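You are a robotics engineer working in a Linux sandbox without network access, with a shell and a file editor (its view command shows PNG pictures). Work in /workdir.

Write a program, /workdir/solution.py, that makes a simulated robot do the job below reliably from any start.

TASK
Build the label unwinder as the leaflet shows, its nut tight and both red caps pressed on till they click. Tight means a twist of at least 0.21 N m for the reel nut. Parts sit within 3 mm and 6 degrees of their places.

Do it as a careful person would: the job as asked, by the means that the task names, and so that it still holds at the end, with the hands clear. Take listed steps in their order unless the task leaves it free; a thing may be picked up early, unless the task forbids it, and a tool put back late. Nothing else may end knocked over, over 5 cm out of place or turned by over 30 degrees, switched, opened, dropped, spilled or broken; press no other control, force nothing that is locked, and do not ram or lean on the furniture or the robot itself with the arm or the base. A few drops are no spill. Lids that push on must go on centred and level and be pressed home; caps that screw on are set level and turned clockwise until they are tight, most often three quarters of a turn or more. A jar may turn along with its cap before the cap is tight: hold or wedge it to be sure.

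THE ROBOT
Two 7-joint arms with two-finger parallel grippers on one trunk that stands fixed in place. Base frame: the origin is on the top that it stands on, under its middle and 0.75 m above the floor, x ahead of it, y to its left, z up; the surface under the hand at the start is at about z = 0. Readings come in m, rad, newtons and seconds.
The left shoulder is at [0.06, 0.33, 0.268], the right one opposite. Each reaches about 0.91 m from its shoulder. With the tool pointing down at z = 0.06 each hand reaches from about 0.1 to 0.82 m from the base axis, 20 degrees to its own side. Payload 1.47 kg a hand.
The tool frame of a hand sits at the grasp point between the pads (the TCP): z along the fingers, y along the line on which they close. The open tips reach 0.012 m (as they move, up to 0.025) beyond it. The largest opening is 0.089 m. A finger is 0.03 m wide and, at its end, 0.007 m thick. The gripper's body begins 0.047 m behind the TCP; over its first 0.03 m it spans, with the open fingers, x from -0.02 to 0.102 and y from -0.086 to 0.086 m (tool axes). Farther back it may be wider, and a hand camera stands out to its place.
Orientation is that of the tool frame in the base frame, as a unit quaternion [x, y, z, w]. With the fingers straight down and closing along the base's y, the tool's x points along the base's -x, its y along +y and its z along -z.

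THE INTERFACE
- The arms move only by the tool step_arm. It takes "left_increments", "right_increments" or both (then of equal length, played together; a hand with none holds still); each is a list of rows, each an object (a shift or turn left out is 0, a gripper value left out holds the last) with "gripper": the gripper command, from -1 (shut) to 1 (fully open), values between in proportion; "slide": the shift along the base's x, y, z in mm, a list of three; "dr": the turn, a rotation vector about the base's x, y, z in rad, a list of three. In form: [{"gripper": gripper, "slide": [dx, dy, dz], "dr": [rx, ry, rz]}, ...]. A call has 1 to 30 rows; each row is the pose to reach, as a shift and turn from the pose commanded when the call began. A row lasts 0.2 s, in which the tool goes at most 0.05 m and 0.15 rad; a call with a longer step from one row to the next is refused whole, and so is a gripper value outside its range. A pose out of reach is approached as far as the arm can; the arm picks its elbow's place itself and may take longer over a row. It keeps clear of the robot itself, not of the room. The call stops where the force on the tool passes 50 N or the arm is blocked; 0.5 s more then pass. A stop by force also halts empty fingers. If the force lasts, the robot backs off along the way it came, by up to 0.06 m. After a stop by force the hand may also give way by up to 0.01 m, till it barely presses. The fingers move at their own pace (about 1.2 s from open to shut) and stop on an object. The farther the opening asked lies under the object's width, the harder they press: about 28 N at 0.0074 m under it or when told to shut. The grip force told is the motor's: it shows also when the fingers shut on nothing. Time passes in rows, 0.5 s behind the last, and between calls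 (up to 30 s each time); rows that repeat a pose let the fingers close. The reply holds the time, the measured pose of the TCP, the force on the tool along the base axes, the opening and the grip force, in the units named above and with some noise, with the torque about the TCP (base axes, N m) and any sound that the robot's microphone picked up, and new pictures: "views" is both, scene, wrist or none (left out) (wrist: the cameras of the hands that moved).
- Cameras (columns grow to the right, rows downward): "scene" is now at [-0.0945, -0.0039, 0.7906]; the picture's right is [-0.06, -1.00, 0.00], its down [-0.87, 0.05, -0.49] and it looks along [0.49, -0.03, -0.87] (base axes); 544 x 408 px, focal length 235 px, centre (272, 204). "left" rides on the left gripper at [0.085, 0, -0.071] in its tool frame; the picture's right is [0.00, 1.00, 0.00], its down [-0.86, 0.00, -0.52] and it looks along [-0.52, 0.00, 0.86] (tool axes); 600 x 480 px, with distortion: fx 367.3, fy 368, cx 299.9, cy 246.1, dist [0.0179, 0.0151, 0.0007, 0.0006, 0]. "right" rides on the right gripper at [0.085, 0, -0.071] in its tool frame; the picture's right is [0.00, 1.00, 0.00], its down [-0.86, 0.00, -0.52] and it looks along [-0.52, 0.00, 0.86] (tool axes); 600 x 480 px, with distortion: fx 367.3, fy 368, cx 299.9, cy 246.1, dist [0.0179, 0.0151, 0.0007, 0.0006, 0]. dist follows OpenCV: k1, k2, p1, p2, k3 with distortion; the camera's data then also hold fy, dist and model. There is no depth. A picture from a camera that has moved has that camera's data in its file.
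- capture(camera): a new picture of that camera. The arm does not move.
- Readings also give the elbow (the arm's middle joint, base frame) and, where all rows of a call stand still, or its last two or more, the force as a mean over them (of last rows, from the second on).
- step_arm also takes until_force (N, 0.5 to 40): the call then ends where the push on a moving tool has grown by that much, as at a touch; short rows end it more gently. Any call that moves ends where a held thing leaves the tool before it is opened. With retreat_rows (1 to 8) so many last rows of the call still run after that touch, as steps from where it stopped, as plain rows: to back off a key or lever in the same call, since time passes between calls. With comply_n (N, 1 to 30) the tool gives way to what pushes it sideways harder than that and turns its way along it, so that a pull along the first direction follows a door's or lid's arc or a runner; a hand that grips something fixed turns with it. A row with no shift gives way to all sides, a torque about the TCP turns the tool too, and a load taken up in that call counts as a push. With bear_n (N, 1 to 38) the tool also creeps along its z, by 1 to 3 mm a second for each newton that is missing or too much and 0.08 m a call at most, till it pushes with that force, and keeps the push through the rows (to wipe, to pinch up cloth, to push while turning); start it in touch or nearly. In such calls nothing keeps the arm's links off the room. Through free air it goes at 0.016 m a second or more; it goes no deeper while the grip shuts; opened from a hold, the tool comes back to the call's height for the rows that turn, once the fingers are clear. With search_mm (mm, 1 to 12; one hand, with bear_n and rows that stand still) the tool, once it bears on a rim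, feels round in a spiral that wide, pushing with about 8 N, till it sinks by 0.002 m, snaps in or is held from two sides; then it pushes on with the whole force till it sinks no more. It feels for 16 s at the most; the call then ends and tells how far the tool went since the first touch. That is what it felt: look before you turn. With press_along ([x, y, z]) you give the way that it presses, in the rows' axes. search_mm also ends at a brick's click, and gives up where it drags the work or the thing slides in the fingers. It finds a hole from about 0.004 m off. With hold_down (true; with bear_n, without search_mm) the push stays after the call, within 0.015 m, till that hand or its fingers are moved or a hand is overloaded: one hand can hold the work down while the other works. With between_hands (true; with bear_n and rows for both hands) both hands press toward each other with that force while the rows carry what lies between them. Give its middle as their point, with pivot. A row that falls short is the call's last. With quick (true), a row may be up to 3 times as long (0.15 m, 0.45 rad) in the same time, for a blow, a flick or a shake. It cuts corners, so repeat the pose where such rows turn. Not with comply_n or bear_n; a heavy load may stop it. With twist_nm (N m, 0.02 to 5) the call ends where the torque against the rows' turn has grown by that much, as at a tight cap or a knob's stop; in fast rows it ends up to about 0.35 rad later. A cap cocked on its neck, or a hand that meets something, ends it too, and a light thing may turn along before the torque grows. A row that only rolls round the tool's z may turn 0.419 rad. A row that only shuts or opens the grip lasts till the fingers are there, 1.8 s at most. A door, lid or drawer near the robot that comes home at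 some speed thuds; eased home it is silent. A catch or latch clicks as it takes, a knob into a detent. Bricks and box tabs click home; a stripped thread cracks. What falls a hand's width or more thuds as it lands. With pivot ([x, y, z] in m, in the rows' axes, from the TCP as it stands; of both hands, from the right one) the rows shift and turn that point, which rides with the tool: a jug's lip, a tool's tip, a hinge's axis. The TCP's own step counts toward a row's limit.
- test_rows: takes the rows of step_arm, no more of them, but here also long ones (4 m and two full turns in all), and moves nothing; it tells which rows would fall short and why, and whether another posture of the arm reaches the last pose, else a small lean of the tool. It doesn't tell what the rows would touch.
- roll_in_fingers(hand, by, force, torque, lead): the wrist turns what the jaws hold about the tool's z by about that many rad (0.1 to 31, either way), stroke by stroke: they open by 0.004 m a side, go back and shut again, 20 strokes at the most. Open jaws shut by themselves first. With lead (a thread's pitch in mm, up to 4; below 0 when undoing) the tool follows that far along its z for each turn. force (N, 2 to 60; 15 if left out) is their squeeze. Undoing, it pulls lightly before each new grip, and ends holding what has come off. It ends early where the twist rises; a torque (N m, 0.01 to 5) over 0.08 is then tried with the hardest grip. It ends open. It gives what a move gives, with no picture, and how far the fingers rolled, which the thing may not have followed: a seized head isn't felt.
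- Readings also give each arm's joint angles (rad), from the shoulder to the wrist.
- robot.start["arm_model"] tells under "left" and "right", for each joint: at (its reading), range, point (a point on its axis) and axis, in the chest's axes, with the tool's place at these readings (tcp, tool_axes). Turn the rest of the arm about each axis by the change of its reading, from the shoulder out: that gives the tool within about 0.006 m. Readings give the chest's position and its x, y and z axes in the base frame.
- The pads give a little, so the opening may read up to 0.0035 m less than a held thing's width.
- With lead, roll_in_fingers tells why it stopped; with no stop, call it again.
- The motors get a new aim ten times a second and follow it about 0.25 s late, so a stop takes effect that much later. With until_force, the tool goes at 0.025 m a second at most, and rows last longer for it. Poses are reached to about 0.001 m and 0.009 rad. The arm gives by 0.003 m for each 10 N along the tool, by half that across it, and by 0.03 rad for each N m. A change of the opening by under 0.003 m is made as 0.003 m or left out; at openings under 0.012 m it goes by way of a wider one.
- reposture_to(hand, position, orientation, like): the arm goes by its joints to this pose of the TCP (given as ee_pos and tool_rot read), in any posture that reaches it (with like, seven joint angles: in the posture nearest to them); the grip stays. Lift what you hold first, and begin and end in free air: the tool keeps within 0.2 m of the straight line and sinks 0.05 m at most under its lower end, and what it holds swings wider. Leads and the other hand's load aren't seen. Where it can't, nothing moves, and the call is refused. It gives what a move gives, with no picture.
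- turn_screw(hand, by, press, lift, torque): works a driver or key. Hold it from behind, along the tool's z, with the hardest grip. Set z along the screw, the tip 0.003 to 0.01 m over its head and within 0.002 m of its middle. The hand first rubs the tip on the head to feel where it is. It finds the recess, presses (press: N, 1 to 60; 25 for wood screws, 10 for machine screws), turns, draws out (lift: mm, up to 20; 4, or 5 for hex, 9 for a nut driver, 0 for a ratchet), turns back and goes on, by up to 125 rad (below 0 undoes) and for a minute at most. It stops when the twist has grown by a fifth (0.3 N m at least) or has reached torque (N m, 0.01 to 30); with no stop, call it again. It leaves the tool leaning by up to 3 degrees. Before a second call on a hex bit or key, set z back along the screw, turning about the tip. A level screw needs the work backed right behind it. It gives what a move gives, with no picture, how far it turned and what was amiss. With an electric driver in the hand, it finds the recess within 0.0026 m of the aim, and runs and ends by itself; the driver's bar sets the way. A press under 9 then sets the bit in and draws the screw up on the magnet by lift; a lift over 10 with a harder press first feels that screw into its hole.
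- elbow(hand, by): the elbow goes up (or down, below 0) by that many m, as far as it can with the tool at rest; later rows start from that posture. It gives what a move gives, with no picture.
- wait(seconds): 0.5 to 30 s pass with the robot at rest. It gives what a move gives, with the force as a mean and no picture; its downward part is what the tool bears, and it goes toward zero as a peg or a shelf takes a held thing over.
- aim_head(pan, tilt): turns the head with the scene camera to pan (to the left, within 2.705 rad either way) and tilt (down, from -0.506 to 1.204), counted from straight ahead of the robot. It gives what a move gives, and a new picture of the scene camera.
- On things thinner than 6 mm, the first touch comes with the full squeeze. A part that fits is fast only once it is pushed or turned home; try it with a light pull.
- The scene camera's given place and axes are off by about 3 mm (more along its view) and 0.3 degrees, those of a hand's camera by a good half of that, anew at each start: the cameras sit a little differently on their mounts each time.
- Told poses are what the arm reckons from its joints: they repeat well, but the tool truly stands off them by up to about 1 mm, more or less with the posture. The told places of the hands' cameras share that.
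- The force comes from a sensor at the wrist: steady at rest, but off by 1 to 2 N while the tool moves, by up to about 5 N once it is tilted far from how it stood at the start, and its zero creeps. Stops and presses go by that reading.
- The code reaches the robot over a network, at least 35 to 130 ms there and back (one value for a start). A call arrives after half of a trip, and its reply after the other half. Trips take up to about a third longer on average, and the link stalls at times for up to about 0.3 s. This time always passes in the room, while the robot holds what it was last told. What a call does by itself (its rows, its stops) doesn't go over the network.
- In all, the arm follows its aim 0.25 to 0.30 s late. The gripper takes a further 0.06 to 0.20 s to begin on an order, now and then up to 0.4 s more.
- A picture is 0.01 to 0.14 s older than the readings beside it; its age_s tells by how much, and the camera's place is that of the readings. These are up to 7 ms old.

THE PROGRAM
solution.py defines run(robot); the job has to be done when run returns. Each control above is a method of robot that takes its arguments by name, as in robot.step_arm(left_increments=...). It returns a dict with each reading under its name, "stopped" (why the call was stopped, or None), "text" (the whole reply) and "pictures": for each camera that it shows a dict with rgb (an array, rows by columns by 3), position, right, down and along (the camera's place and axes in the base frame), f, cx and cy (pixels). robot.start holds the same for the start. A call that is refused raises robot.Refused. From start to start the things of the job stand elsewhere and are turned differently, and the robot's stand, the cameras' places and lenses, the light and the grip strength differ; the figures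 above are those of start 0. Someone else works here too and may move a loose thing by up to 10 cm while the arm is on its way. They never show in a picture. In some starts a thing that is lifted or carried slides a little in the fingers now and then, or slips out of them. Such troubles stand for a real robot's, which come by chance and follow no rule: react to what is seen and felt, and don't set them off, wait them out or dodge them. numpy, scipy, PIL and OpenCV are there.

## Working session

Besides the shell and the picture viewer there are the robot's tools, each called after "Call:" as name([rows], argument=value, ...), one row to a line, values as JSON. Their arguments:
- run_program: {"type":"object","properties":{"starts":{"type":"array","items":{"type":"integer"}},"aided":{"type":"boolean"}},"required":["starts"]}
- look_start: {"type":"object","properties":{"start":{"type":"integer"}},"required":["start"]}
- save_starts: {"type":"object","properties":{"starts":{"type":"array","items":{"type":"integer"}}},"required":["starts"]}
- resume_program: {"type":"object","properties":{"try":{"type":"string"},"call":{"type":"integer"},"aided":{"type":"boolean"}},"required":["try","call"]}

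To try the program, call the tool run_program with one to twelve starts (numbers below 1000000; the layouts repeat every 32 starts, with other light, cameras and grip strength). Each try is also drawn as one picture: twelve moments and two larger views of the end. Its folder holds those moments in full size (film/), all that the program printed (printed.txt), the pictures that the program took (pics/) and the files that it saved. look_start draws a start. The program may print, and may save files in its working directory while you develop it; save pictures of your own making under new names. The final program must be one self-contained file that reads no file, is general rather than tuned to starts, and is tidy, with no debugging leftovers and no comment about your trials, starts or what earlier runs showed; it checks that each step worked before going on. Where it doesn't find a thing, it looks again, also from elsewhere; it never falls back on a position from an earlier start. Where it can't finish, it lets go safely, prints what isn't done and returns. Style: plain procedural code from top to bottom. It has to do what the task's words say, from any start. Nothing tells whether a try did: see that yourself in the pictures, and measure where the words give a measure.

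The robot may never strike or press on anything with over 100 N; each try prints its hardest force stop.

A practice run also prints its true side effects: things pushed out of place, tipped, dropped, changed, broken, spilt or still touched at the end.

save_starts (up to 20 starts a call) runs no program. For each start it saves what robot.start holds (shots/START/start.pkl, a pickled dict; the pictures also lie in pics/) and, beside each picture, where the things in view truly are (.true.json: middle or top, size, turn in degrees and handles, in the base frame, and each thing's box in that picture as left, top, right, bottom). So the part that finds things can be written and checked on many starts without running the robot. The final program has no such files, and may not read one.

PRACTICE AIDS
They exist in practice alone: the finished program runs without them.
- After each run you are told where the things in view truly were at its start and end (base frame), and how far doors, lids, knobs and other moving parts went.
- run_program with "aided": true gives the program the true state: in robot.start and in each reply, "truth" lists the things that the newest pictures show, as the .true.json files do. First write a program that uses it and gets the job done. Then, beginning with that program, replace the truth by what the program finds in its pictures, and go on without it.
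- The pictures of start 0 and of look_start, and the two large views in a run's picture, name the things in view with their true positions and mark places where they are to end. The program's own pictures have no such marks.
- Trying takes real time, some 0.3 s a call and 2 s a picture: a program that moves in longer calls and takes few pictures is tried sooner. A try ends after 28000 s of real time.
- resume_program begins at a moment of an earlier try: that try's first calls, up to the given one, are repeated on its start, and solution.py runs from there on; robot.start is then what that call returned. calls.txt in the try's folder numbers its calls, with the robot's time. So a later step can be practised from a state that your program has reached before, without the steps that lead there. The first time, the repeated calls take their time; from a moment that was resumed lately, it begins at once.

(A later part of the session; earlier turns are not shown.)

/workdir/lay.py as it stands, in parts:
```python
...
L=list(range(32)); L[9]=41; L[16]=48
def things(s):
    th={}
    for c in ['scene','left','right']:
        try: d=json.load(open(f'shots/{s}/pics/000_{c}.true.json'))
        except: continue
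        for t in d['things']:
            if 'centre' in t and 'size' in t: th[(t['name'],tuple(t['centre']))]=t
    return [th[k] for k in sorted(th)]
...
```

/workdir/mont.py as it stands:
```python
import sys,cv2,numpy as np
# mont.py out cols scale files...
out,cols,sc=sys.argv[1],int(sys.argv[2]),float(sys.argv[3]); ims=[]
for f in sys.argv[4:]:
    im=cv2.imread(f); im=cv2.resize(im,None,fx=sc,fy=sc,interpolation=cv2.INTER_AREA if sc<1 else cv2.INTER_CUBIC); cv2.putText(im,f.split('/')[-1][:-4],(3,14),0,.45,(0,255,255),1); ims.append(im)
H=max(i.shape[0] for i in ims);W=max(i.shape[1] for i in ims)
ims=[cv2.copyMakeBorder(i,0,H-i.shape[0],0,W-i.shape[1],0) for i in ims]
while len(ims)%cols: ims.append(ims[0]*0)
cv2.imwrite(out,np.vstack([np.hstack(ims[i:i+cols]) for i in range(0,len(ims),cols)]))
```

View /workdir/a.png

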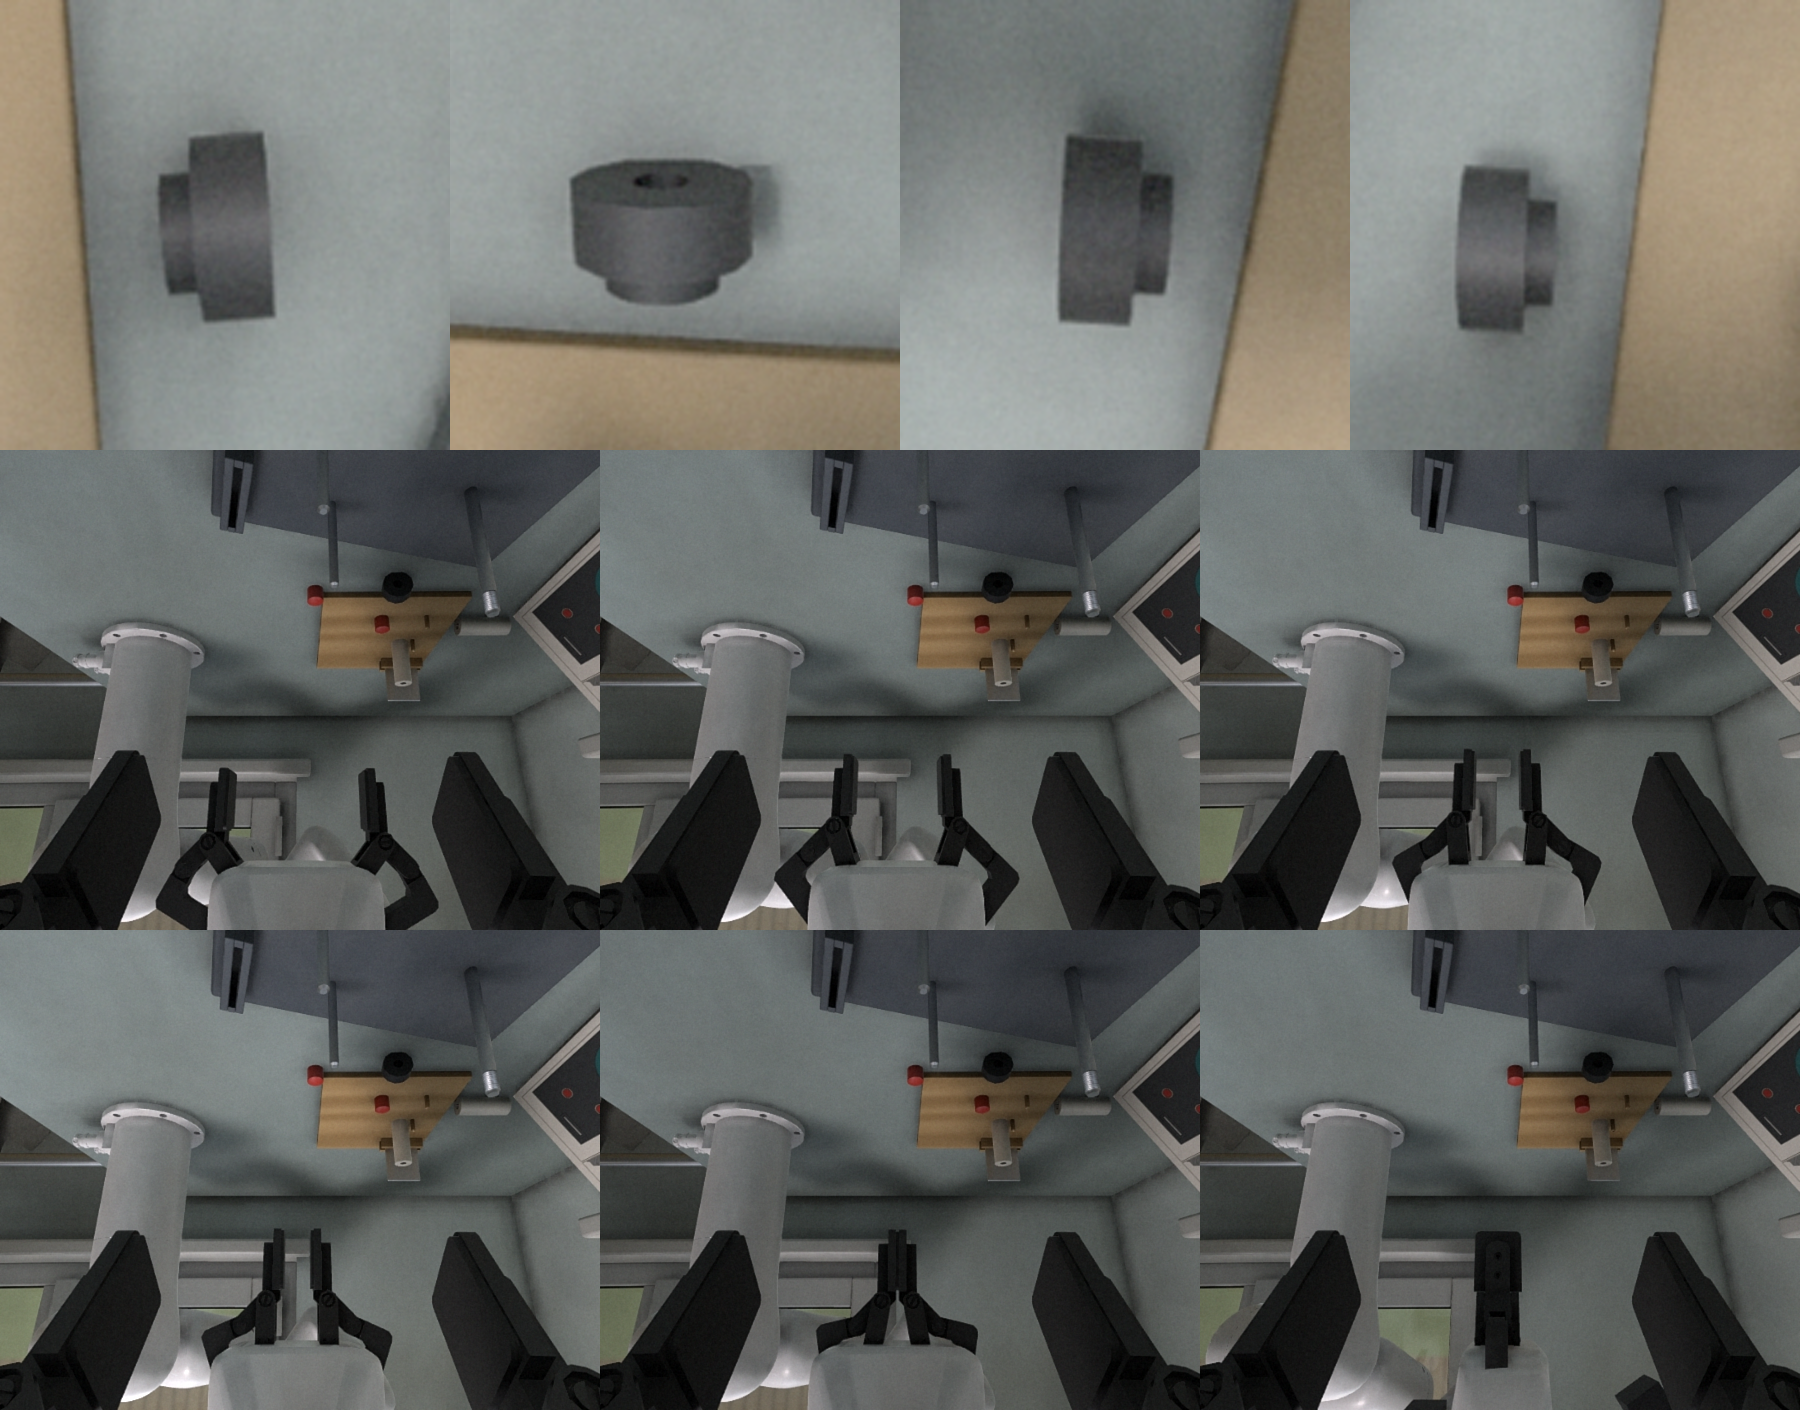

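View /workdir/runs/006_start13/film.png

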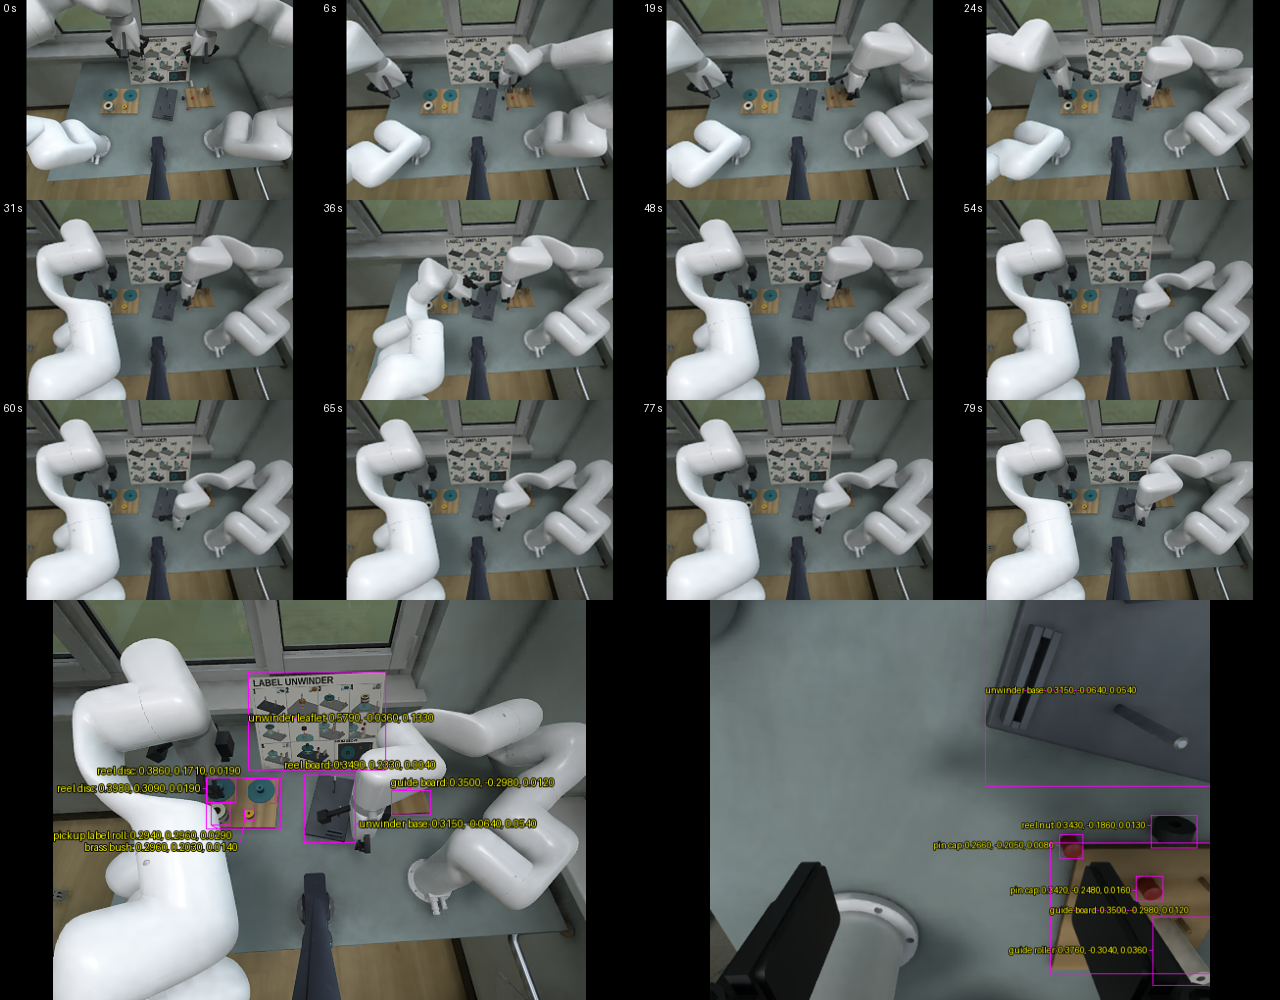

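```bash
cd /workdir; df -h . | tail -1; cat > kin.py <<'E'
import numpy as np,pickle
from scipy.spatial.transform import Rotation as Rot
np.set_printoptions(precision=3,suppress=True,linewidth=200)
def Rv(v): return Rot.from_rotvec(v).as_matrix()
def fk(m,q):
    R=np.eye(3);t=np.array([0,0,.268]);P=[];A=[]
    for p,a,d in zip(np.array(m['point']),np.array(m['axis']),np.array(q)-m['at']):
        P.append(R@p+t);A.append(R@a); Q=Rv(a/np.linalg.norm(a)*d); t=t+R@(p-Q@p); R=R@Q
    return R@m['tcp']+t,R@np.array(m['tool_axes']).T,np.array(P),np.array(A)
def follow(m,q,p1,R1,n=20,W=np.ones(7)):
    q=np.array(q,float);p0,R0,_,_=fk(m,q); w=Rot.from_matrix(R1@R0.T).as_rotvec()
    for s in np.linspace(0,1,n+1)[1:]:
        for it in range(3):
            p,R,P,A=fk(m,q); e=np.r_[p0+(p1-p0)*s-p,Rot.from_matrix(Rv(w*s)@R0@R.T).as_rotvec()]
            J=np.vstack([np.cross(A,p-P).T,A.T]); q+=W*(np.linalg.pinv(J*W)@e)
    return q
if __name__=='__main__':
    st=pickle.load(open('shots/13/start.pkl','rb')); m=st['arm_model']['right']
    log=[r for t,r in pickle.load(open('runs/006_start13/log.pkl','rb')) if t=='nut']
    for a,b in zip(log,log[1:]):
        q=b['right_joint angles']; p,R,P,A=fk(m,q); print('fk',p-b['right_ee_pos'],P[3]-b['right_elbow'])
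        print(np.array(q),follow(m,a['right_joint angles'],p,R))
    st=pickle.load(open('shots/0/start.pkl','rb')); m=st['arm_model']['right']
    q=[0.862, -1.258, -0.464, 2.546, -0.45, 1.792, -2.539]; p,R,P,A=fk(m,q); print(q,follow(m,st['right_joint angles'],p,R))
    for h in('left','right'):
        p,R,P,A=fk(st['arm_model'][h],np.zeros(7)); print(h,p,R,P,A,sep='\n')
    for s in range(0,9):
        st=pickle.load(open(f'shots/{s}/start.pkl','rb')); print(s,st['left_ee_pos'],st['left_joint angles'],st['right_ee_pos'],st['right_joint angles'])
E
python3 kin.py
```

```text
/dev/vda        252G  1.5G   80G   2% /
fk [-0.  0. -0.] [ 0. -0.  0.]
[ 0.827 -0.412 -0.483  2.777 -0.279  0.75  -1.056] [ 0.825 -0.412 -0.48   2.777 -0.277  0.75  -1.057]
fk [-0.  0. -0.] [ 0. -0. -0.]
[ 0.618 -0.449 -0.119  2.841 -0.077  0.75   0.424] [ 0.613 -0.449 -0.113  2.841 -0.073  0.75   0.421]
fk [0. 0. 0.] [ 0.     0.    -0.001]
[ 1.581 -1.665 -1.073  3.14  -1.492  1.632  1.41 ] [ 0.599 -1.035  0.143  3.257 -0.213  0.58   0.716]
[0.862, -1.258, -0.464, 2.546, -0.45, 1.792, -2.539] [ 0.865 -1.259 -0.465  2.546 -0.451  1.793 -2.537]
left
[-0.041  0.33   1.15 ]
[[-1. -0.  0.]
 [ 0. -1. -0.]
 [ 0. -0.  1.]]
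[[ 0.06   0.33   0.268]
 [ 0.06   0.33   0.268]
 [ 0.06   0.33   0.561]
 [ 0.112  0.33   0.561]
 [ 0.035  0.33   0.903]
 [ 0.035  0.33   0.903]
 [-0.041  0.33   1.   ]]
[[ 0.  0. -1.]
 [ 0.  1.  0.]
 [ 0. -0. -1.]
 [ 0.  1.  0.]
 [-0.  0. -1.]
 [ 0.  1.  0.]
 [-0.  0. -1.]]
right
[-0.041 -0.33   1.15 ]
[[-1. -0. -0.]
 [ 0. -1.  0.]
 [-0.  0.  1.]]
[[ 0.06  -0.33   0.268]
 [ 0.06  -0.33   0.268]
 [ 0.06  -0.33   0.561]
 [ 0.113 -0.33   0.561]
 [ 0.035 -0.33   0.904]
 [ 0.035 -0.33   0.904]
 [-0.041 -0.33   1.   ]]
[[ 0.  0.  1.]
 [ 0.  1.  0.]
 [-0.  0.  1.]
 [ 0.  1. -0.]
 [ 0.  0.  1.]
 [ 0.  1. -0.]
 [-0.  0.  1.]]
0 [0.3839, 0.0748, 0.2914] [0.752, -0.223, -0.075, 2.094, -0.017, 1.272, -2.463] [0.3031, -0.2479, 0.3927] [1.042, -0.81, -0.389, 2.155, -0.281, 1.747, -2.428]
1 [0.4623, 0.0267, 0.3887] [0.426, 0.119, 0.243, 1.44, -0.028, 1.585, -2.475] [0.5495, -0.3296, 0.3572] [1.847, -0.492, -1.48, 1.595, -0.492, 1.592, -2.772]
2 [0.4627, 0.0211, 0.3209] [0.469, 0.098, 0.197, 1.66, -0.019, 1.386, -2.473] [0.4279, -0.429, 0.3079] [-1.169, -0.476, 0.733, 2.133, 0.318, 1.384, 2.585]
3 [0.5225, 0.007, 0.3049] [0.26, 0.328, 0.436, 1.431, -0.138, 1.412, -2.443] [0.3769, -0.5185, 0.3307] [-1.087, -0.422, 0.442, 2.114, 0.178, 1.417, 2.433]
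4 [0.4384, 0.1489, 0.2851] [0.962, -0.223, -0.468, 2.086, -0.105, 1.258, -2.606] [0.3903, -0.2488, 0.3278] [1.108, -0.625, -0.632, 2.187, -0.354, 1.489, -2.538]
5 [0.3197, 0.0237, 0.3945] [2.347, -0.656, -0.986, 1.777, -0.545, 1.738, -1.768] [0.4235, -0.4101, 0.3216] [-1.136, -0.518, 0.716, 2.121, 0.335, 1.435, 2.606]
6 [0.3913, -0.0233, 0.3942] [0.74, 0.051, 0.08, 1.506, -0.003, 1.587, -2.321] [0.3643, -0.3361, 0.3617] [1.314, -0.993, -0.716, 2.126, -0.602, 1.822, -2.44]
7 [0.3177, 0.0418, 0.3951] [0.733, -0.286, 0.089, 1.854, 0.024, 1.573, -2.325] [0.455, -0.4702, 0.3725] [-1.356, -0.312, 0.841, 1.824, 0.232, 1.531, 2.592]
8 [0.463, 0.0084, 0.3804] [0.557, 0.157, 0.133, 1.414, -0.021, 1.573, -2.452] [0.6652, -0.33, 0.2163] [-0.73, 0.749, 1.094, 1.403, -0.661, 1.384, -2.77]
```

```bash
cd /workdir; mkdir -p src
cat > src/a_basic.py <<'E'
"""Builds the label unwinder: bush, disc, roll, disc, nut, two rollers, two caps and the peel plate."""
import cv2
import numpy as np
from scipy.spatial.transform import Rotation

HANDS = ("left", "right")
UP = np.array([0.0, 0.0, 1.0])

# What is known at the moment: the robot, its last readings and the things found so far.
state = {}


class Trouble(Exception):
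    """A step did not work."""


# ---------------------------------------------------------------- geometry

def unit(v):
    v = np.asarray(v, float)
    return v / np.maximum(np.linalg.norm(v, axis=-1, keepdims=True), 1e-12)


def length(v):
    return np.linalg.norm(v, axis=-1)


def turn(vector):
    return Rotation.from_rotvec(vector).as_matrix()


def turn_between(start, end):
    return Rotation.from_matrix(end @ np.swapaxes(start, -1, -2)).as_rotvec()


def wrap(angle):
    return (angle + np.pi) % (2 * np.pi) - np.pi


def heading(angle):
    return np.stack([np.cos(angle), np.sin(angle), np.zeros_like(angle)], -1)


def bearing(v):
    return np.arctan2(v[..., 1], v[..., 0])


def apply(matrices, vectors):
    return np.einsum("...ij,...j->...i", matrices, vectors)


def hand_frame(yaw, lean=0.0):
    """The tool pointing down with its camera towards yaw; a positive lean raises the camera's side."""
    side = heading(yaw)
    x = np.cos(lean) * side + np.sin(lean) * UP
    z = np.sin(lean) * side - np.cos(lean) * UP
    return np.column_stack([x, np.cross(z, x), z])
E
cat > src/b_kin.py <<'E'


# ---------------------------------------------------------------- the arms as a model

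def chain(hand, joints):
    """For rows of joint angles: the TCP, the tool's axes, and each joint's point and axis."""
    model = state["arm_model"][hand]
    joints = np.atleast_2d(joints)
    rot = np.tile(np.eye(3), (len(joints), 1, 1))
    shift = np.tile(state["chest"], (len(joints), 1))
    points, axes = [], []
    for point, axis, change in zip(np.array(model["point"]), unit(model["axis"]), (joints - model["at"]).T):
        points.append(rot @ point + shift)
        axes.append(rot @ axis)
        rot = rot @ turn(change[:, None] * axis)
        shift = points[-1] - rot @ point
    tool_axes = Rotation.from_matrix(np.array(model["tool_axes"]).T).as_matrix()
    return rot @ model["tcp"] + shift, rot @ tool_axes, np.stack(points, 1), np.stack(axes, 1)


def converge(hand, joints, places, frames, rounds, free=np.ones(7)):
    """Least-change joint steps towards the poses, as the arm itself takes them. Also gives the miss."""
    joints = np.array(np.atleast_2d(joints), float)
    for _ in range(rounds):
        tcp, rot, points, axes = chain(hand, joints)
        miss = np.concatenate([places - tcp, turn_between(rot, frames)], 1)
        jacobian = np.concatenate([np.cross(axes, tcp[:, None] - points), axes], 2) * free[:, None]
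        normal = np.swapaxes(jacobian, 1, 2) @ jacobian + 1e-5 * np.eye(6)
        step = (jacobian @ np.linalg.solve(normal, miss[..., None]))[..., 0]
        joints += step / np.maximum(1, np.abs(step).max(1, keepdims=True) / 0.4)
    return joints, length(miss)


def elbow_up(hand, places, frames):
    """Joint angles with the elbow on top for each pose; nan where there are none."""
    places = np.atleast_2d(places)
    frames = np.reshape(frames, (-1, 3, 3))
    _, _, points, axes = chain(hand, np.zeros(7))
    joints = np.tile([0.0, 0.0, 0.0, 2.0, 0.0, np.pi - 2.0, 0.0], (len(places), 1))
    joints[:, 0] = bearing(places - 0.25 * frames[:, :, 2] - points[0, 0]) * axes[0, 0, 2]
    _, rot, _, axes = chain(hand, joints)
    joints[:, 6] = np.sum(turn_between(rot, frames) * axes[:, 6], 1)
    joints, miss = converge(hand, joints, places, frames, 14, np.array([1, 1, 0, 1, 1, 1, 1.0]))
    joints[:, 6] = wrap(joints[:, 6])
    joints[miss > 1e-3] = np.nan
    return joints
E
cat > dev.py <<'E'


# ================= DEV
import pickle, time
class Spy:
    def __init__(s, robot):
        s._r = robot; s.start = robot.start; s.Refused = robot.Refused; s.log = [('start', {}, s._slim(robot.start))]
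    def _slim(s, r):
        r = dict(r); r['pictures'] = {k: {**v, 'rgb': cv2.imencode('.png', v['rgb'][:, :, ::-1])[1]} for k, v in r.get('pictures', {}).items()}
        return r
    def __getattr__(s, n):
        def f(**k):
            r = getattr(s._r, n)(**k); s.log.append((n, k, s._slim(r))); return r
        return f
    def save(s): pickle.dump(s.log, open('log.pkl', 'wb'))
np.set_printoptions(precision=4, suppress=True, linewidth=200)
E
cat src/a_basic.py src/b_kin.py dev.py > solution.py; cat >> solution.py <<'E'
def run(robot):
    robot=Spy(robot)
    state.update(arm_model=robot.start['arm_model'],chest=np.array(robot.start['chest position']))
    last={'r':robot.start}
    def rep(h,q):
        p,R,_,_=chain(h,q); q0=np.array(last['r'][h+'_joint angles']); t0=last['r']['clock']
        path=chain(h,np.linspace(q0,q,30))[0]; d=unit(path[-1]-path[0]); dev=length(np.cross(path-path[0],d)).max()
        try:
            r=robot.reposture_to(hand=h,position=list(p[0]),orientation=list(Rotation.from_matrix(R[0]).as_quat()),like=list(q))
        except robot.Refused as e:
            print('REFUSED',e,'dev',dev); return
        last['r']=r
        print(h,'dq',np.abs(q-q0).max().round(2),'dev',dev.round(3),'sink',(min(path[0,2],path[-1,2])-path[:,2].min()).round(3),'t',round(r['clock']-t0,1),'err',np.array(r[h+'_joint angles'])-q,np.array(r[h+'_ee_pos'])-p[0],r['stopped'],[k for k in r if k not in robot.start and 'allow' not in k])
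    park=np.array([.7,-.3,0,.9,0,np.pi-.6,0])
    for h in HANDS:
        q=park.copy(); q[6]=robot.start[h+'_joint angles'][6]; rep(h,q)
    robot.capture(camera='scene')
    rep('left',elbow_up('left',[.2,.05,.2],hand_frame(0.2,0))[0])
    rep('left',elbow_up('left',[.2,.05,.2],hand_frame(0.0,0))[0])
    rep('left',elbow_up('left',[.2,.0,.2],hand_frame(0.0,0))[0])
    robot.capture(camera='left')
    rep('left',elbow_up('left',[.22,.0,.25],hand_frame(0.0,-.7))[0])
    robot.capture(camera='left')
    rep('left',elbow_up('left',[.1,.12,.15],hand_frame(1.2,0))[0])
    rep('left',elbow_up('left',[.1,.08,.15],hand_frame(1.0,0))[0])
    robot.capture(camera='left')
    rep('left',elbow_up('left',[.2,.0,.2],hand_frame(0.0,0))[0])
    rep('left',elbow_up('left',[.4,.5,.2],hand_frame(0.0,0))[0])
    rep('left',elbow_up('left',[.2,-.1,.2],hand_frame(0.0,0))[0])
    rep('left',park)
    rep('right',elbow_up('right',[.15,.15,.12],hand_frame(0.0,0))[0])
    robot.capture(camera='right')
    rep('right',elbow_up('right',[.2,.2,.25],hand_frame(0.8,-.6))[0])
    robot.capture(camera='right')
    robot.capture(camera='scene')
    rep('right',park)
    robot.save()
E
```

```text
(no output)
```

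Call:
run_program(starts=[13])

```text
start 13: the program ran to its end; ended at 42 s after 22 calls; force stops 0; side effects: none; picture: runs/007_start13/film.png
truly, at the start (base frame, m): unwinder base middle [0.315, -0.064, 0.054], turned 165.0 degrees; reel disc middle [0.398, 0.309, 0.019], turned 158.0 degrees; reel disc middle [0.386, 0.171, 0.019], turned -93.0 degrees; pickup label roll middle [0.294, 0.296, 0.029], turned -93.0 degrees; brass bush middle [0.296, 0.203, 0.014], turned -84.0 degrees; guide roller middle [0.376, -0.304, 0.036], turned -114.0 degrees; guide roller middle [0.459, -0.262, 0.009], turned 90.0 degrees; peel plate middle [0.391, -0.357, 0.038], turned -90.0 degrees; reel nut middle [0.343, -0.186, 0.013], turned -175.0 degrees; pin cap middle [0.342, -0.248, 0.016], turned -39.0 degrees; guide board middle [0.35, -0.298, 0.012], turned -90.0 degrees; unwinder leaflet middle [0.579, -0.036, 0.133], turned -89.0 degrees; reel board middle [0.349, 0.233, 0.004], turned -93.0 degrees
truly, at the end (base frame, m): unwinder base middle [0.315, -0.064, 0.054], turned 165.0 degrees; reel disc middle [0.398, 0.309, 0.019], turned 158.0 degrees; reel disc middle [0.386, 0.171, 0.019], turned -93.0 degrees; pickup label roll middle [0.294, 0.296, 0.029], turned -93.0 degrees; brass bush middle [0.296, 0.203, 0.014], turned -84.0 degrees; guide roller middle [0.376, -0.304, 0.036], turned -114.0 degrees; guide roller middle [0.459, -0.262, 0.009], turned 90.0 degrees; peel plate middle [0.391, -0.357, 0.038], turned -90.0 degrees; reel nut middle [0.343, -0.186, 0.013], turned -175.0 degrees; pin cap middle [0.342, -0.248, 0.016], turned -39.0 degrees; pin cap middle [0.266, -0.205, 0.008], turned -8.0 degrees
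left dq 1.04 dev 0.046 sink 0.0 t 2.0 err [ 0.026   0.002  -0.01   -0.005  -0.007  -0.0006  0.009 ] [-0.     -0.0004  0.0005] None []
right dq 1.32 dev 0.068 sink 0.0 t 2.4 err [ 0.017  -0.004  -0.009   0.004  -0.002  -0.0036  0.009 ] [-0.0003  0.      0.0002] None []
left dq 3.76 dev 0.097 sink 0.0 t 5.2 err [-0.0461  0.0011  0.044  -0.0019  0.0259  0.0022 -0.0192] [-0.0003 -0.0002 -0.0001] None []
left dq 0.18 dev 0.0 sink 0.0 t 1.1 err [-0.0131  0.001   0.012  -0.0019  0.0069  0.0022 -0.0042] [-0.     -0.0002  0.0001] None []
left dq 0.17 dev 0.001 sink 0.0 t 1.1 err [-0.0665  0.0049  0.063  -0.006   0.0239  0.0035 -0.0176] [ 0.0001 -0.0008 -0.0002] None []
left dq 0.61 dev 0.009 sink 0.0 t 1.6 err [ 0.0351  0.003  -0.033  -0.0009 -0.0003  0.001   0.0006] [-0.0002 -0.0002 -0.0004] None []
left dq 1.89 dev 0.026 sink 0.0 t 3.1 err [-0.0543  0.0032  0.056  -0.0023  0.0519  0.0025 -0.0434] [ 0.     -0.0001  0.0001] None []
left dq 0.21 dev 0.001 sink 0.0 t 1.2 err [-0.0439  0.0037  0.042  -0.0028  0.0349  0.0005 -0.035 ] [ 0.0004 -0.0001 -0.0001] None []
left dq 1.21 dev 0.008 sink 0.0 t 2.4 err [-0.0425 -0.0021  0.037   0.001   0.0209  0.0005 -0.0196] [ 0.0001  0.0002 -0.0001] None []
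left dq 1.61 dev 0.116 sink 0.0 t 3.5 err [ 0.0025  0.0002  0.     -0.0001 -0.0001 -0.0017  0.0004] [ 0.0007 -0.0008 -0.0003] None []
left dq 1.72 dev 0.146 sink 0.0 t 3.6 err [-0.174  -0.0012  0.171  -0.0001  0.007  -0.0012 -0.0061] [ 0.0007  0.0003 -0.0001] None []
left dq 1.53 dev 0.115 sink 0.0 t 3.3 err [ 0.084   0.     -0.038   0.001  -0.021  -0.0006  0.033 ] [0.0002 0.0001 0.0001] None []
right dq 3.91 dev 0.154 sink 0.0 t 5.3 err [-0.0254  0.0022  0.026  -0.0039 -0.007   0.0031  0.0058] [ 0.0002  0.0003 -0.0005] None []
right dq 1.62 dev 0.042 sink 0.0 t 2.8 err [-0.0131 -0.025   0.049   0.0462 -0.0404 -0.0257  0.0059] [-0.0001 -0.0001 -0.0004] None []
right dq 1.26 dev 0.104 sink 0.0 t 2.9 err [ 0.031  -0.007  -0.014   0.009  -0.005  -0.0056  0.017 ] [-0.0004  0.0001 -0.0006] None []
```

```bash
cd /workdir; python3 mont.py a.png 4 0.8 $(ls runs/007_start13/pics/*.png | grep -v 000_)
```

```text
(no output)
```

View /workdir/a.png

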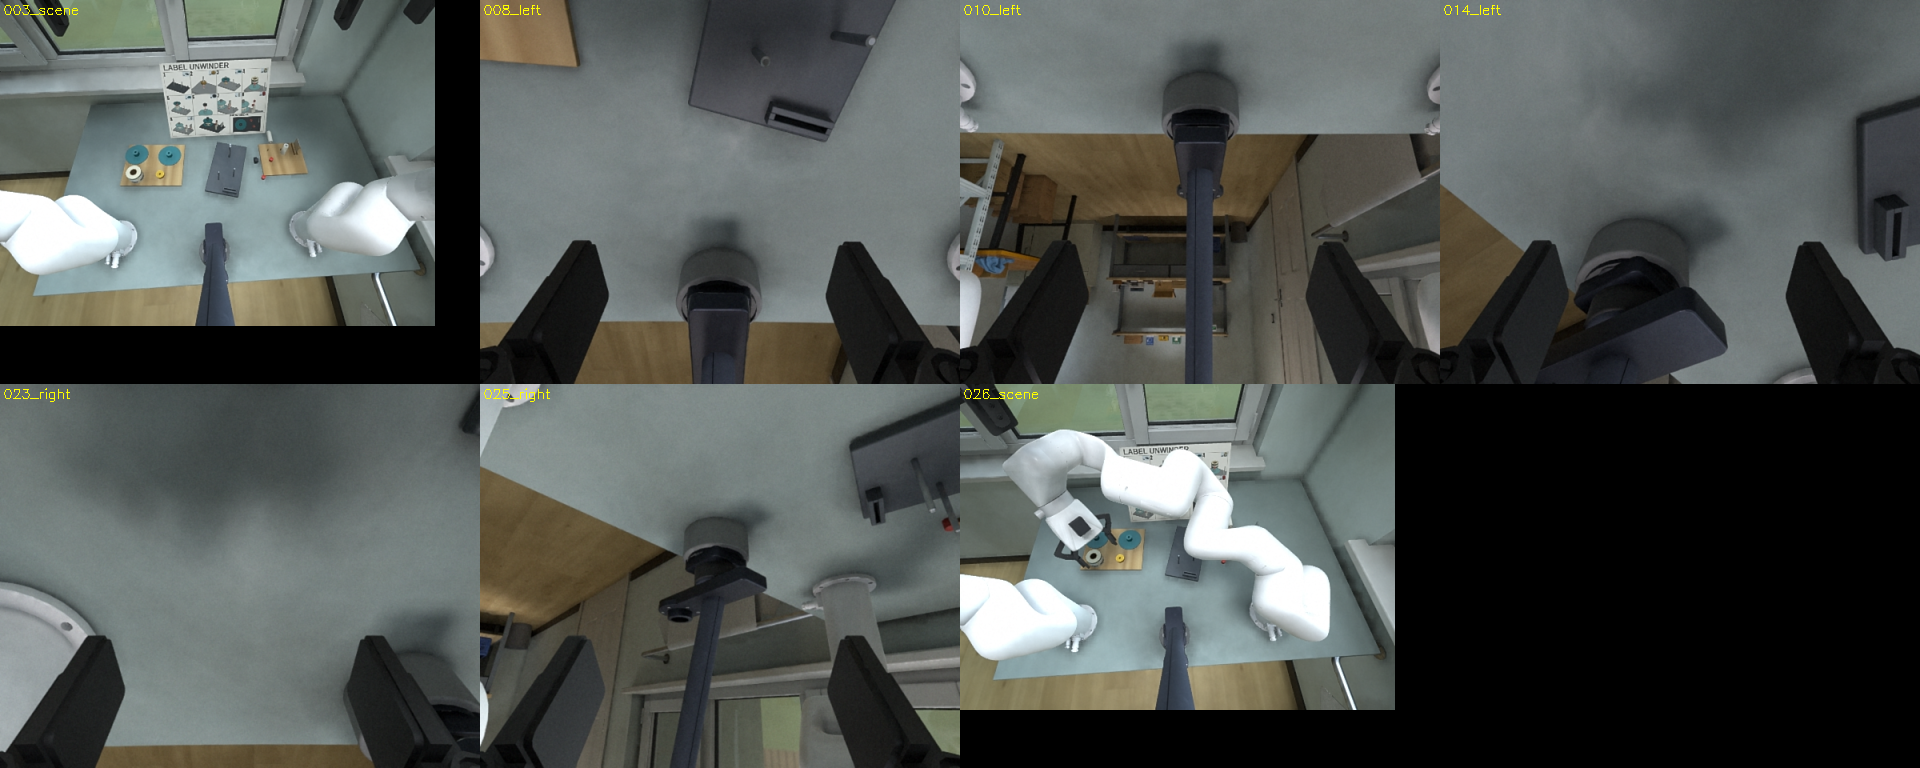

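```bash
cd /workdir
cat > dv.py <<'E'
import glob,pickle,cv2,numpy as np,os,sys
for f in sorted(glob.glob('/workdir/src/[a-y]_*.py')): exec(compile(open(f).read(),f,'exec'))
np.set_printoptions(precision=4,suppress=True,linewidth=200)
def load(run):
    d=glob.glob(f'/workdir/runs/{run}*')[0] if not os.path.exists(str(run)) else run
    log=pickle.load(open(d+'/log.pkl','rb'))
    for n,k,r in log:
        for p in r.get('pictures',{}).values(): p['rgb']=cv2.imdecode(p['rgb'],1)[:,:,::-1].copy()
    return log
def raws(log): return [(c,p) for n,k,r in log for c,p in r.get('pictures',{}).items()]
def gam(im,g=.7): return (255*(im[:,:,::-1]/255.)**g).astype('u1').copy()
def grid(ims,cols,out='a.png'):
    H=max(i.shape[0] for i in ims);W=max(i.shape[1] for i in ims)
    ims=[cv2.copyMakeBorder(i,0,H-i.shape[0],0,W-i.shape[1],0) for i in ims]
    while len(ims)%cols: ims.append(ims[0]*0)
    cv2.imwrite('/workdir/'+out,np.vstack([np.hstack(ims[i:i+cols]) for i in range(0,len(ims),cols)]))
def rawproj(p,X):
    d=np.array(X)-p['position']; x=np.stack([d@p['right'],d@p['down'],d@p['along']],-1)
    K=np.array([[p['f'],0,p['cx']],[0,p.get('fy',p['f']),p['cy']],[0,0,1]])
    return cv2.projectPoints(x.reshape(-1,3),np.zeros(3),np.zeros(3),K,np.array(p.get('dist',[0.]*5),float))[0][:,0]
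def rawray(p,uv):
    K=np.array([[p['f'],0,p['cx']],[0,p.get('fy',p['f']),p['cy']],[0,0,1]])
    x=cv2.undistortPoints(np.array([[uv]],float),K,np.array(p.get('dist',[0.]*5),float))[0,0]
    return np.array(p['position']),unit(x[0]*np.array(p['right'])+x[1]*np.array(p['down'])+p['along'])
def tri(obs):
    A=0;b=0
    for p,uv in obs:
        o,d=rawray(p,uv);M=np.eye(3)-np.outer(d,d);A=A+M;b=b+M@o
    X=np.linalg.solve(A,b); return X,[np.round(rawproj(p,X)[0]-uv,1) for p,uv in obs]
E
python3 - <<'E'
from dv import *
P=[p for c,p in raws(load('007'))][3:]
ims=[]
def bx(lo,hi):
    o=[]
    for ax in range(3):
        for i in (0,1):
            for j in (0,1):
                a=np.array(lo,float); b=np.array(lo,float); k,l=[m for m in range(3) if m!=ax]
                a[k]=b[k]=(lo,hi)[i][k]; a[l]=b[l]=(lo,hi)[j][l]; b[ax]=hi[ax]; o.append(np.linspace(a,b,40))
    return np.vstack(o)
t=np.linspace(0,6.28,60)
X=np.vstack([bx([-.11,-.025,.095],[.07,.025,.12]),bx([-.03,-.015,.12],[0,.015,.7])]+[heading(t)*.052+[0,0,z] for z in(0,.05)]+[heading(t)*.063+[.06,y,0] for y in(.33,-.33)])
for p in [P[2],P[3],P[5]]:
    im=gam(p['rgb'],.6); ok=(X-p['position'])@p['along']>.03
    for u in rawproj(p,X[ok]):
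        if abs(u).max()<2000: cv2.circle(im,tuple(np.round(u).astype(int)),1,(0,255,255),-1)
    ims.append(im)
grid(ims,3)
P=[p for c,p in raws(load('005'))][3:]
a,b,c,d=P[2:6]
print('pinA top',tri([(a,(235,182)),(b,(258,118)),(c,(254,334)),(d,(253,321))]))
print('pinB top',tri([(a,(411,115)),(b,(367,75)),(c,(352,305)),(d,(349,284))]))
print('spindle',tri([(c,(305,170)),(d,(303,117))]))
print('corner',tri([(a,(180,222)),(b,(205,220)),(c,(210,319)),(d,(206,364))]))
print('slot',tri([(a,(302,225)),(b,(303,207)),(c,(296,326)),(d,(295,357))]))
print('slot',tri([(a,(405,232)),(b,(379,214)),(c,(362,331)),(d,(364,363))]))
E
```

```text
Traceback (most recent call last):
  File "<stdin>", line 20, in <module>
  File "/workdir/dv.py", line 6, in load
    log=pickle.load(open(d+'/log.pkl','rb'))
                    ~~~~^^^^^^^^^^^^^^^^^^^
FileNotFoundError: [Errno 2] No such file or directory: '/workdir/runs/005_start0/log.pkl'
```

View /workdir/a.png

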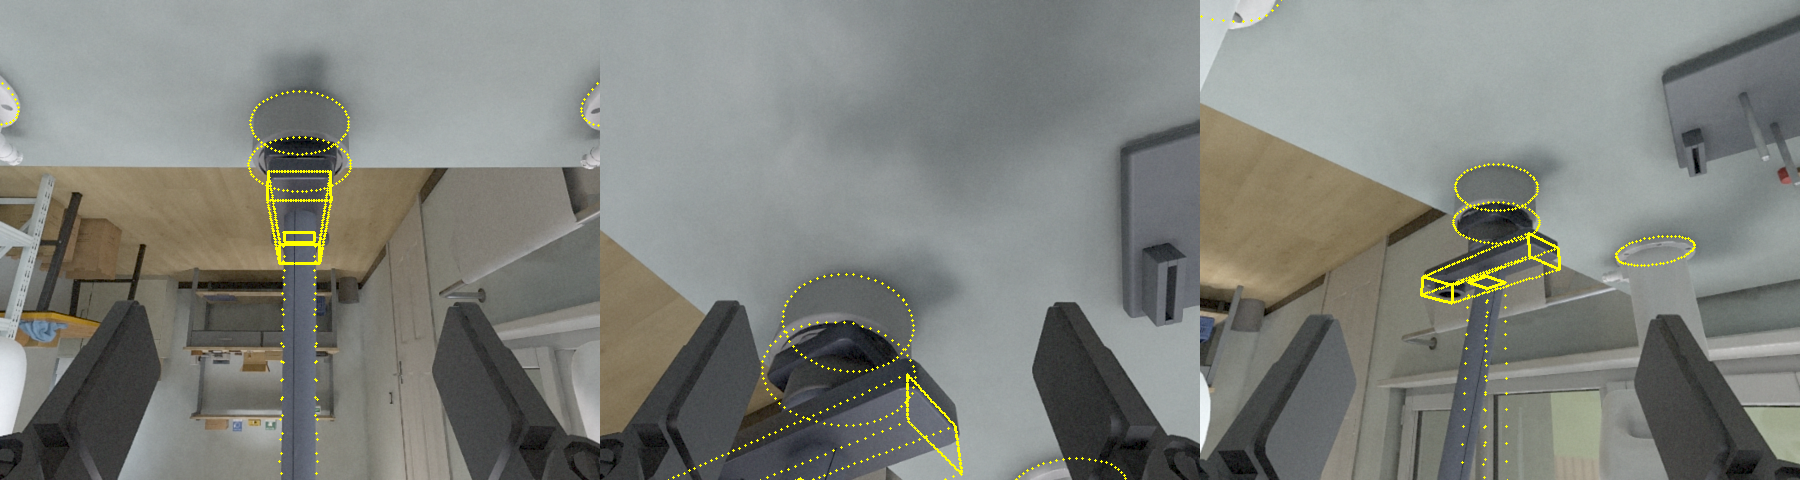

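```bash
cd /workdir; python3 - <<'E'
from dv import *
import json
a,b,c,d,e,f,g,h=[json.load(open(f'runs/005_start0/pics/{n}_right.json')) for n in('005','006','008','009','010','011','013','014')]
def loc(r,c0=[.323,-.102,0],yaw=-4): X,e=r; return turn([0,0,-np.radians(yaw)])@(X-c0),e
print('pinA top',loc(tri([(a,(235,182)),(b,(258,118)),(c,(254,334)),(d,(253,321))])))
print('pinB top',loc(tri([(a,(411,115)),(b,(367,75)),(c,(352,305)),(d,(349,284))])))
print('spindle',loc(tri([(c,(305,170)),(d,(303,117))])))
print('corner',loc(tri([(a,(180,222)),(b,(205,220)),(c,(210,319)),(d,(206,364))])))
print('slot',loc(tri([(a,(302,225)),(b,(303,207)),(c,(296,326)),(d,(295,357))])))
print('slot',loc(tri([(a,(405,232)),(b,(379,214)),(c,(362,331)),(d,(364,363))])))
G=dict(c0=[.417,-.308,0],yaw=-83)
print('peg',loc(tri([(e,(163,239)),(f,(186,224)),(g,(492,122)),(h,(415,237))]),**G))
print('peg',loc(tri([(e,(282,228)),(f,(285,213)),(h,(477,283))]),**G))
print('plate',loc(tri([(g,(356,109)),(h,(382,180))]),**G),loc(tri([(g,(360,237)),(h,(317,250))]),**G))
E
```

```text
pinA top (array([ 0.0609, -0.0205,  0.0817]), [array([-0.2, -0.7]), array([0.1, 0.6]), array([-0.5,  0.6]), array([ 0.5, -0.5])])
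pinB top (array([0.0356, 0.0334, 0.0813]), [array([ 0.3, -1.3]), array([0.1, 0.7]), array([-0.2,  0.6]), array([ 0. , -0.3])])
spindle (array([-0.0495,  0.0006,  0.1075]), [array([-0.6,  0. ]), array([ 0.4, -0. ])])
corner (array([ 0.1144, -0.0625,  0.0142]), [array([ 0.3, -0. ]), array([-0.2,  0.3]), array([0.3, 0.2]), array([-0.3, -0.5])])
slot (array([0.1007, 0.0057, 0.0314]), [array([ 1.3, -2.9]), array([ 0. , -0.8]), array([-0.7, -0. ]), array([-0.1,  2.9])])
slot (array([0.1012, 0.0564, 0.0321]), [array([-3.1, -2. ]), array([ 1.6, -1.6]), array([-0.1, -0.3]), array([1., 3.])])
peg (array([-0.0007,  0.0412,  0.0221]), [array([ 0.8, -1. ]), array([-1.1,  0.6]), array([-0.6, -1.5]), array([-0. ,  1.4])])
peg (array([-0.0554,  0.0414,  0.0224]), [array([-0. , -1.6]), array([-0.4, -0.4]), array([-0.8,  1.3])])
plate (array([0.0591, 0.0193, 0.069 ]), [array([-0.5, -2.3]), array([-0.8,  1.4])]) (array([0.0599, 0.0601, 0.0706]), [array([-0.9, -1.8]), array([-0.3,  1.4])])
```

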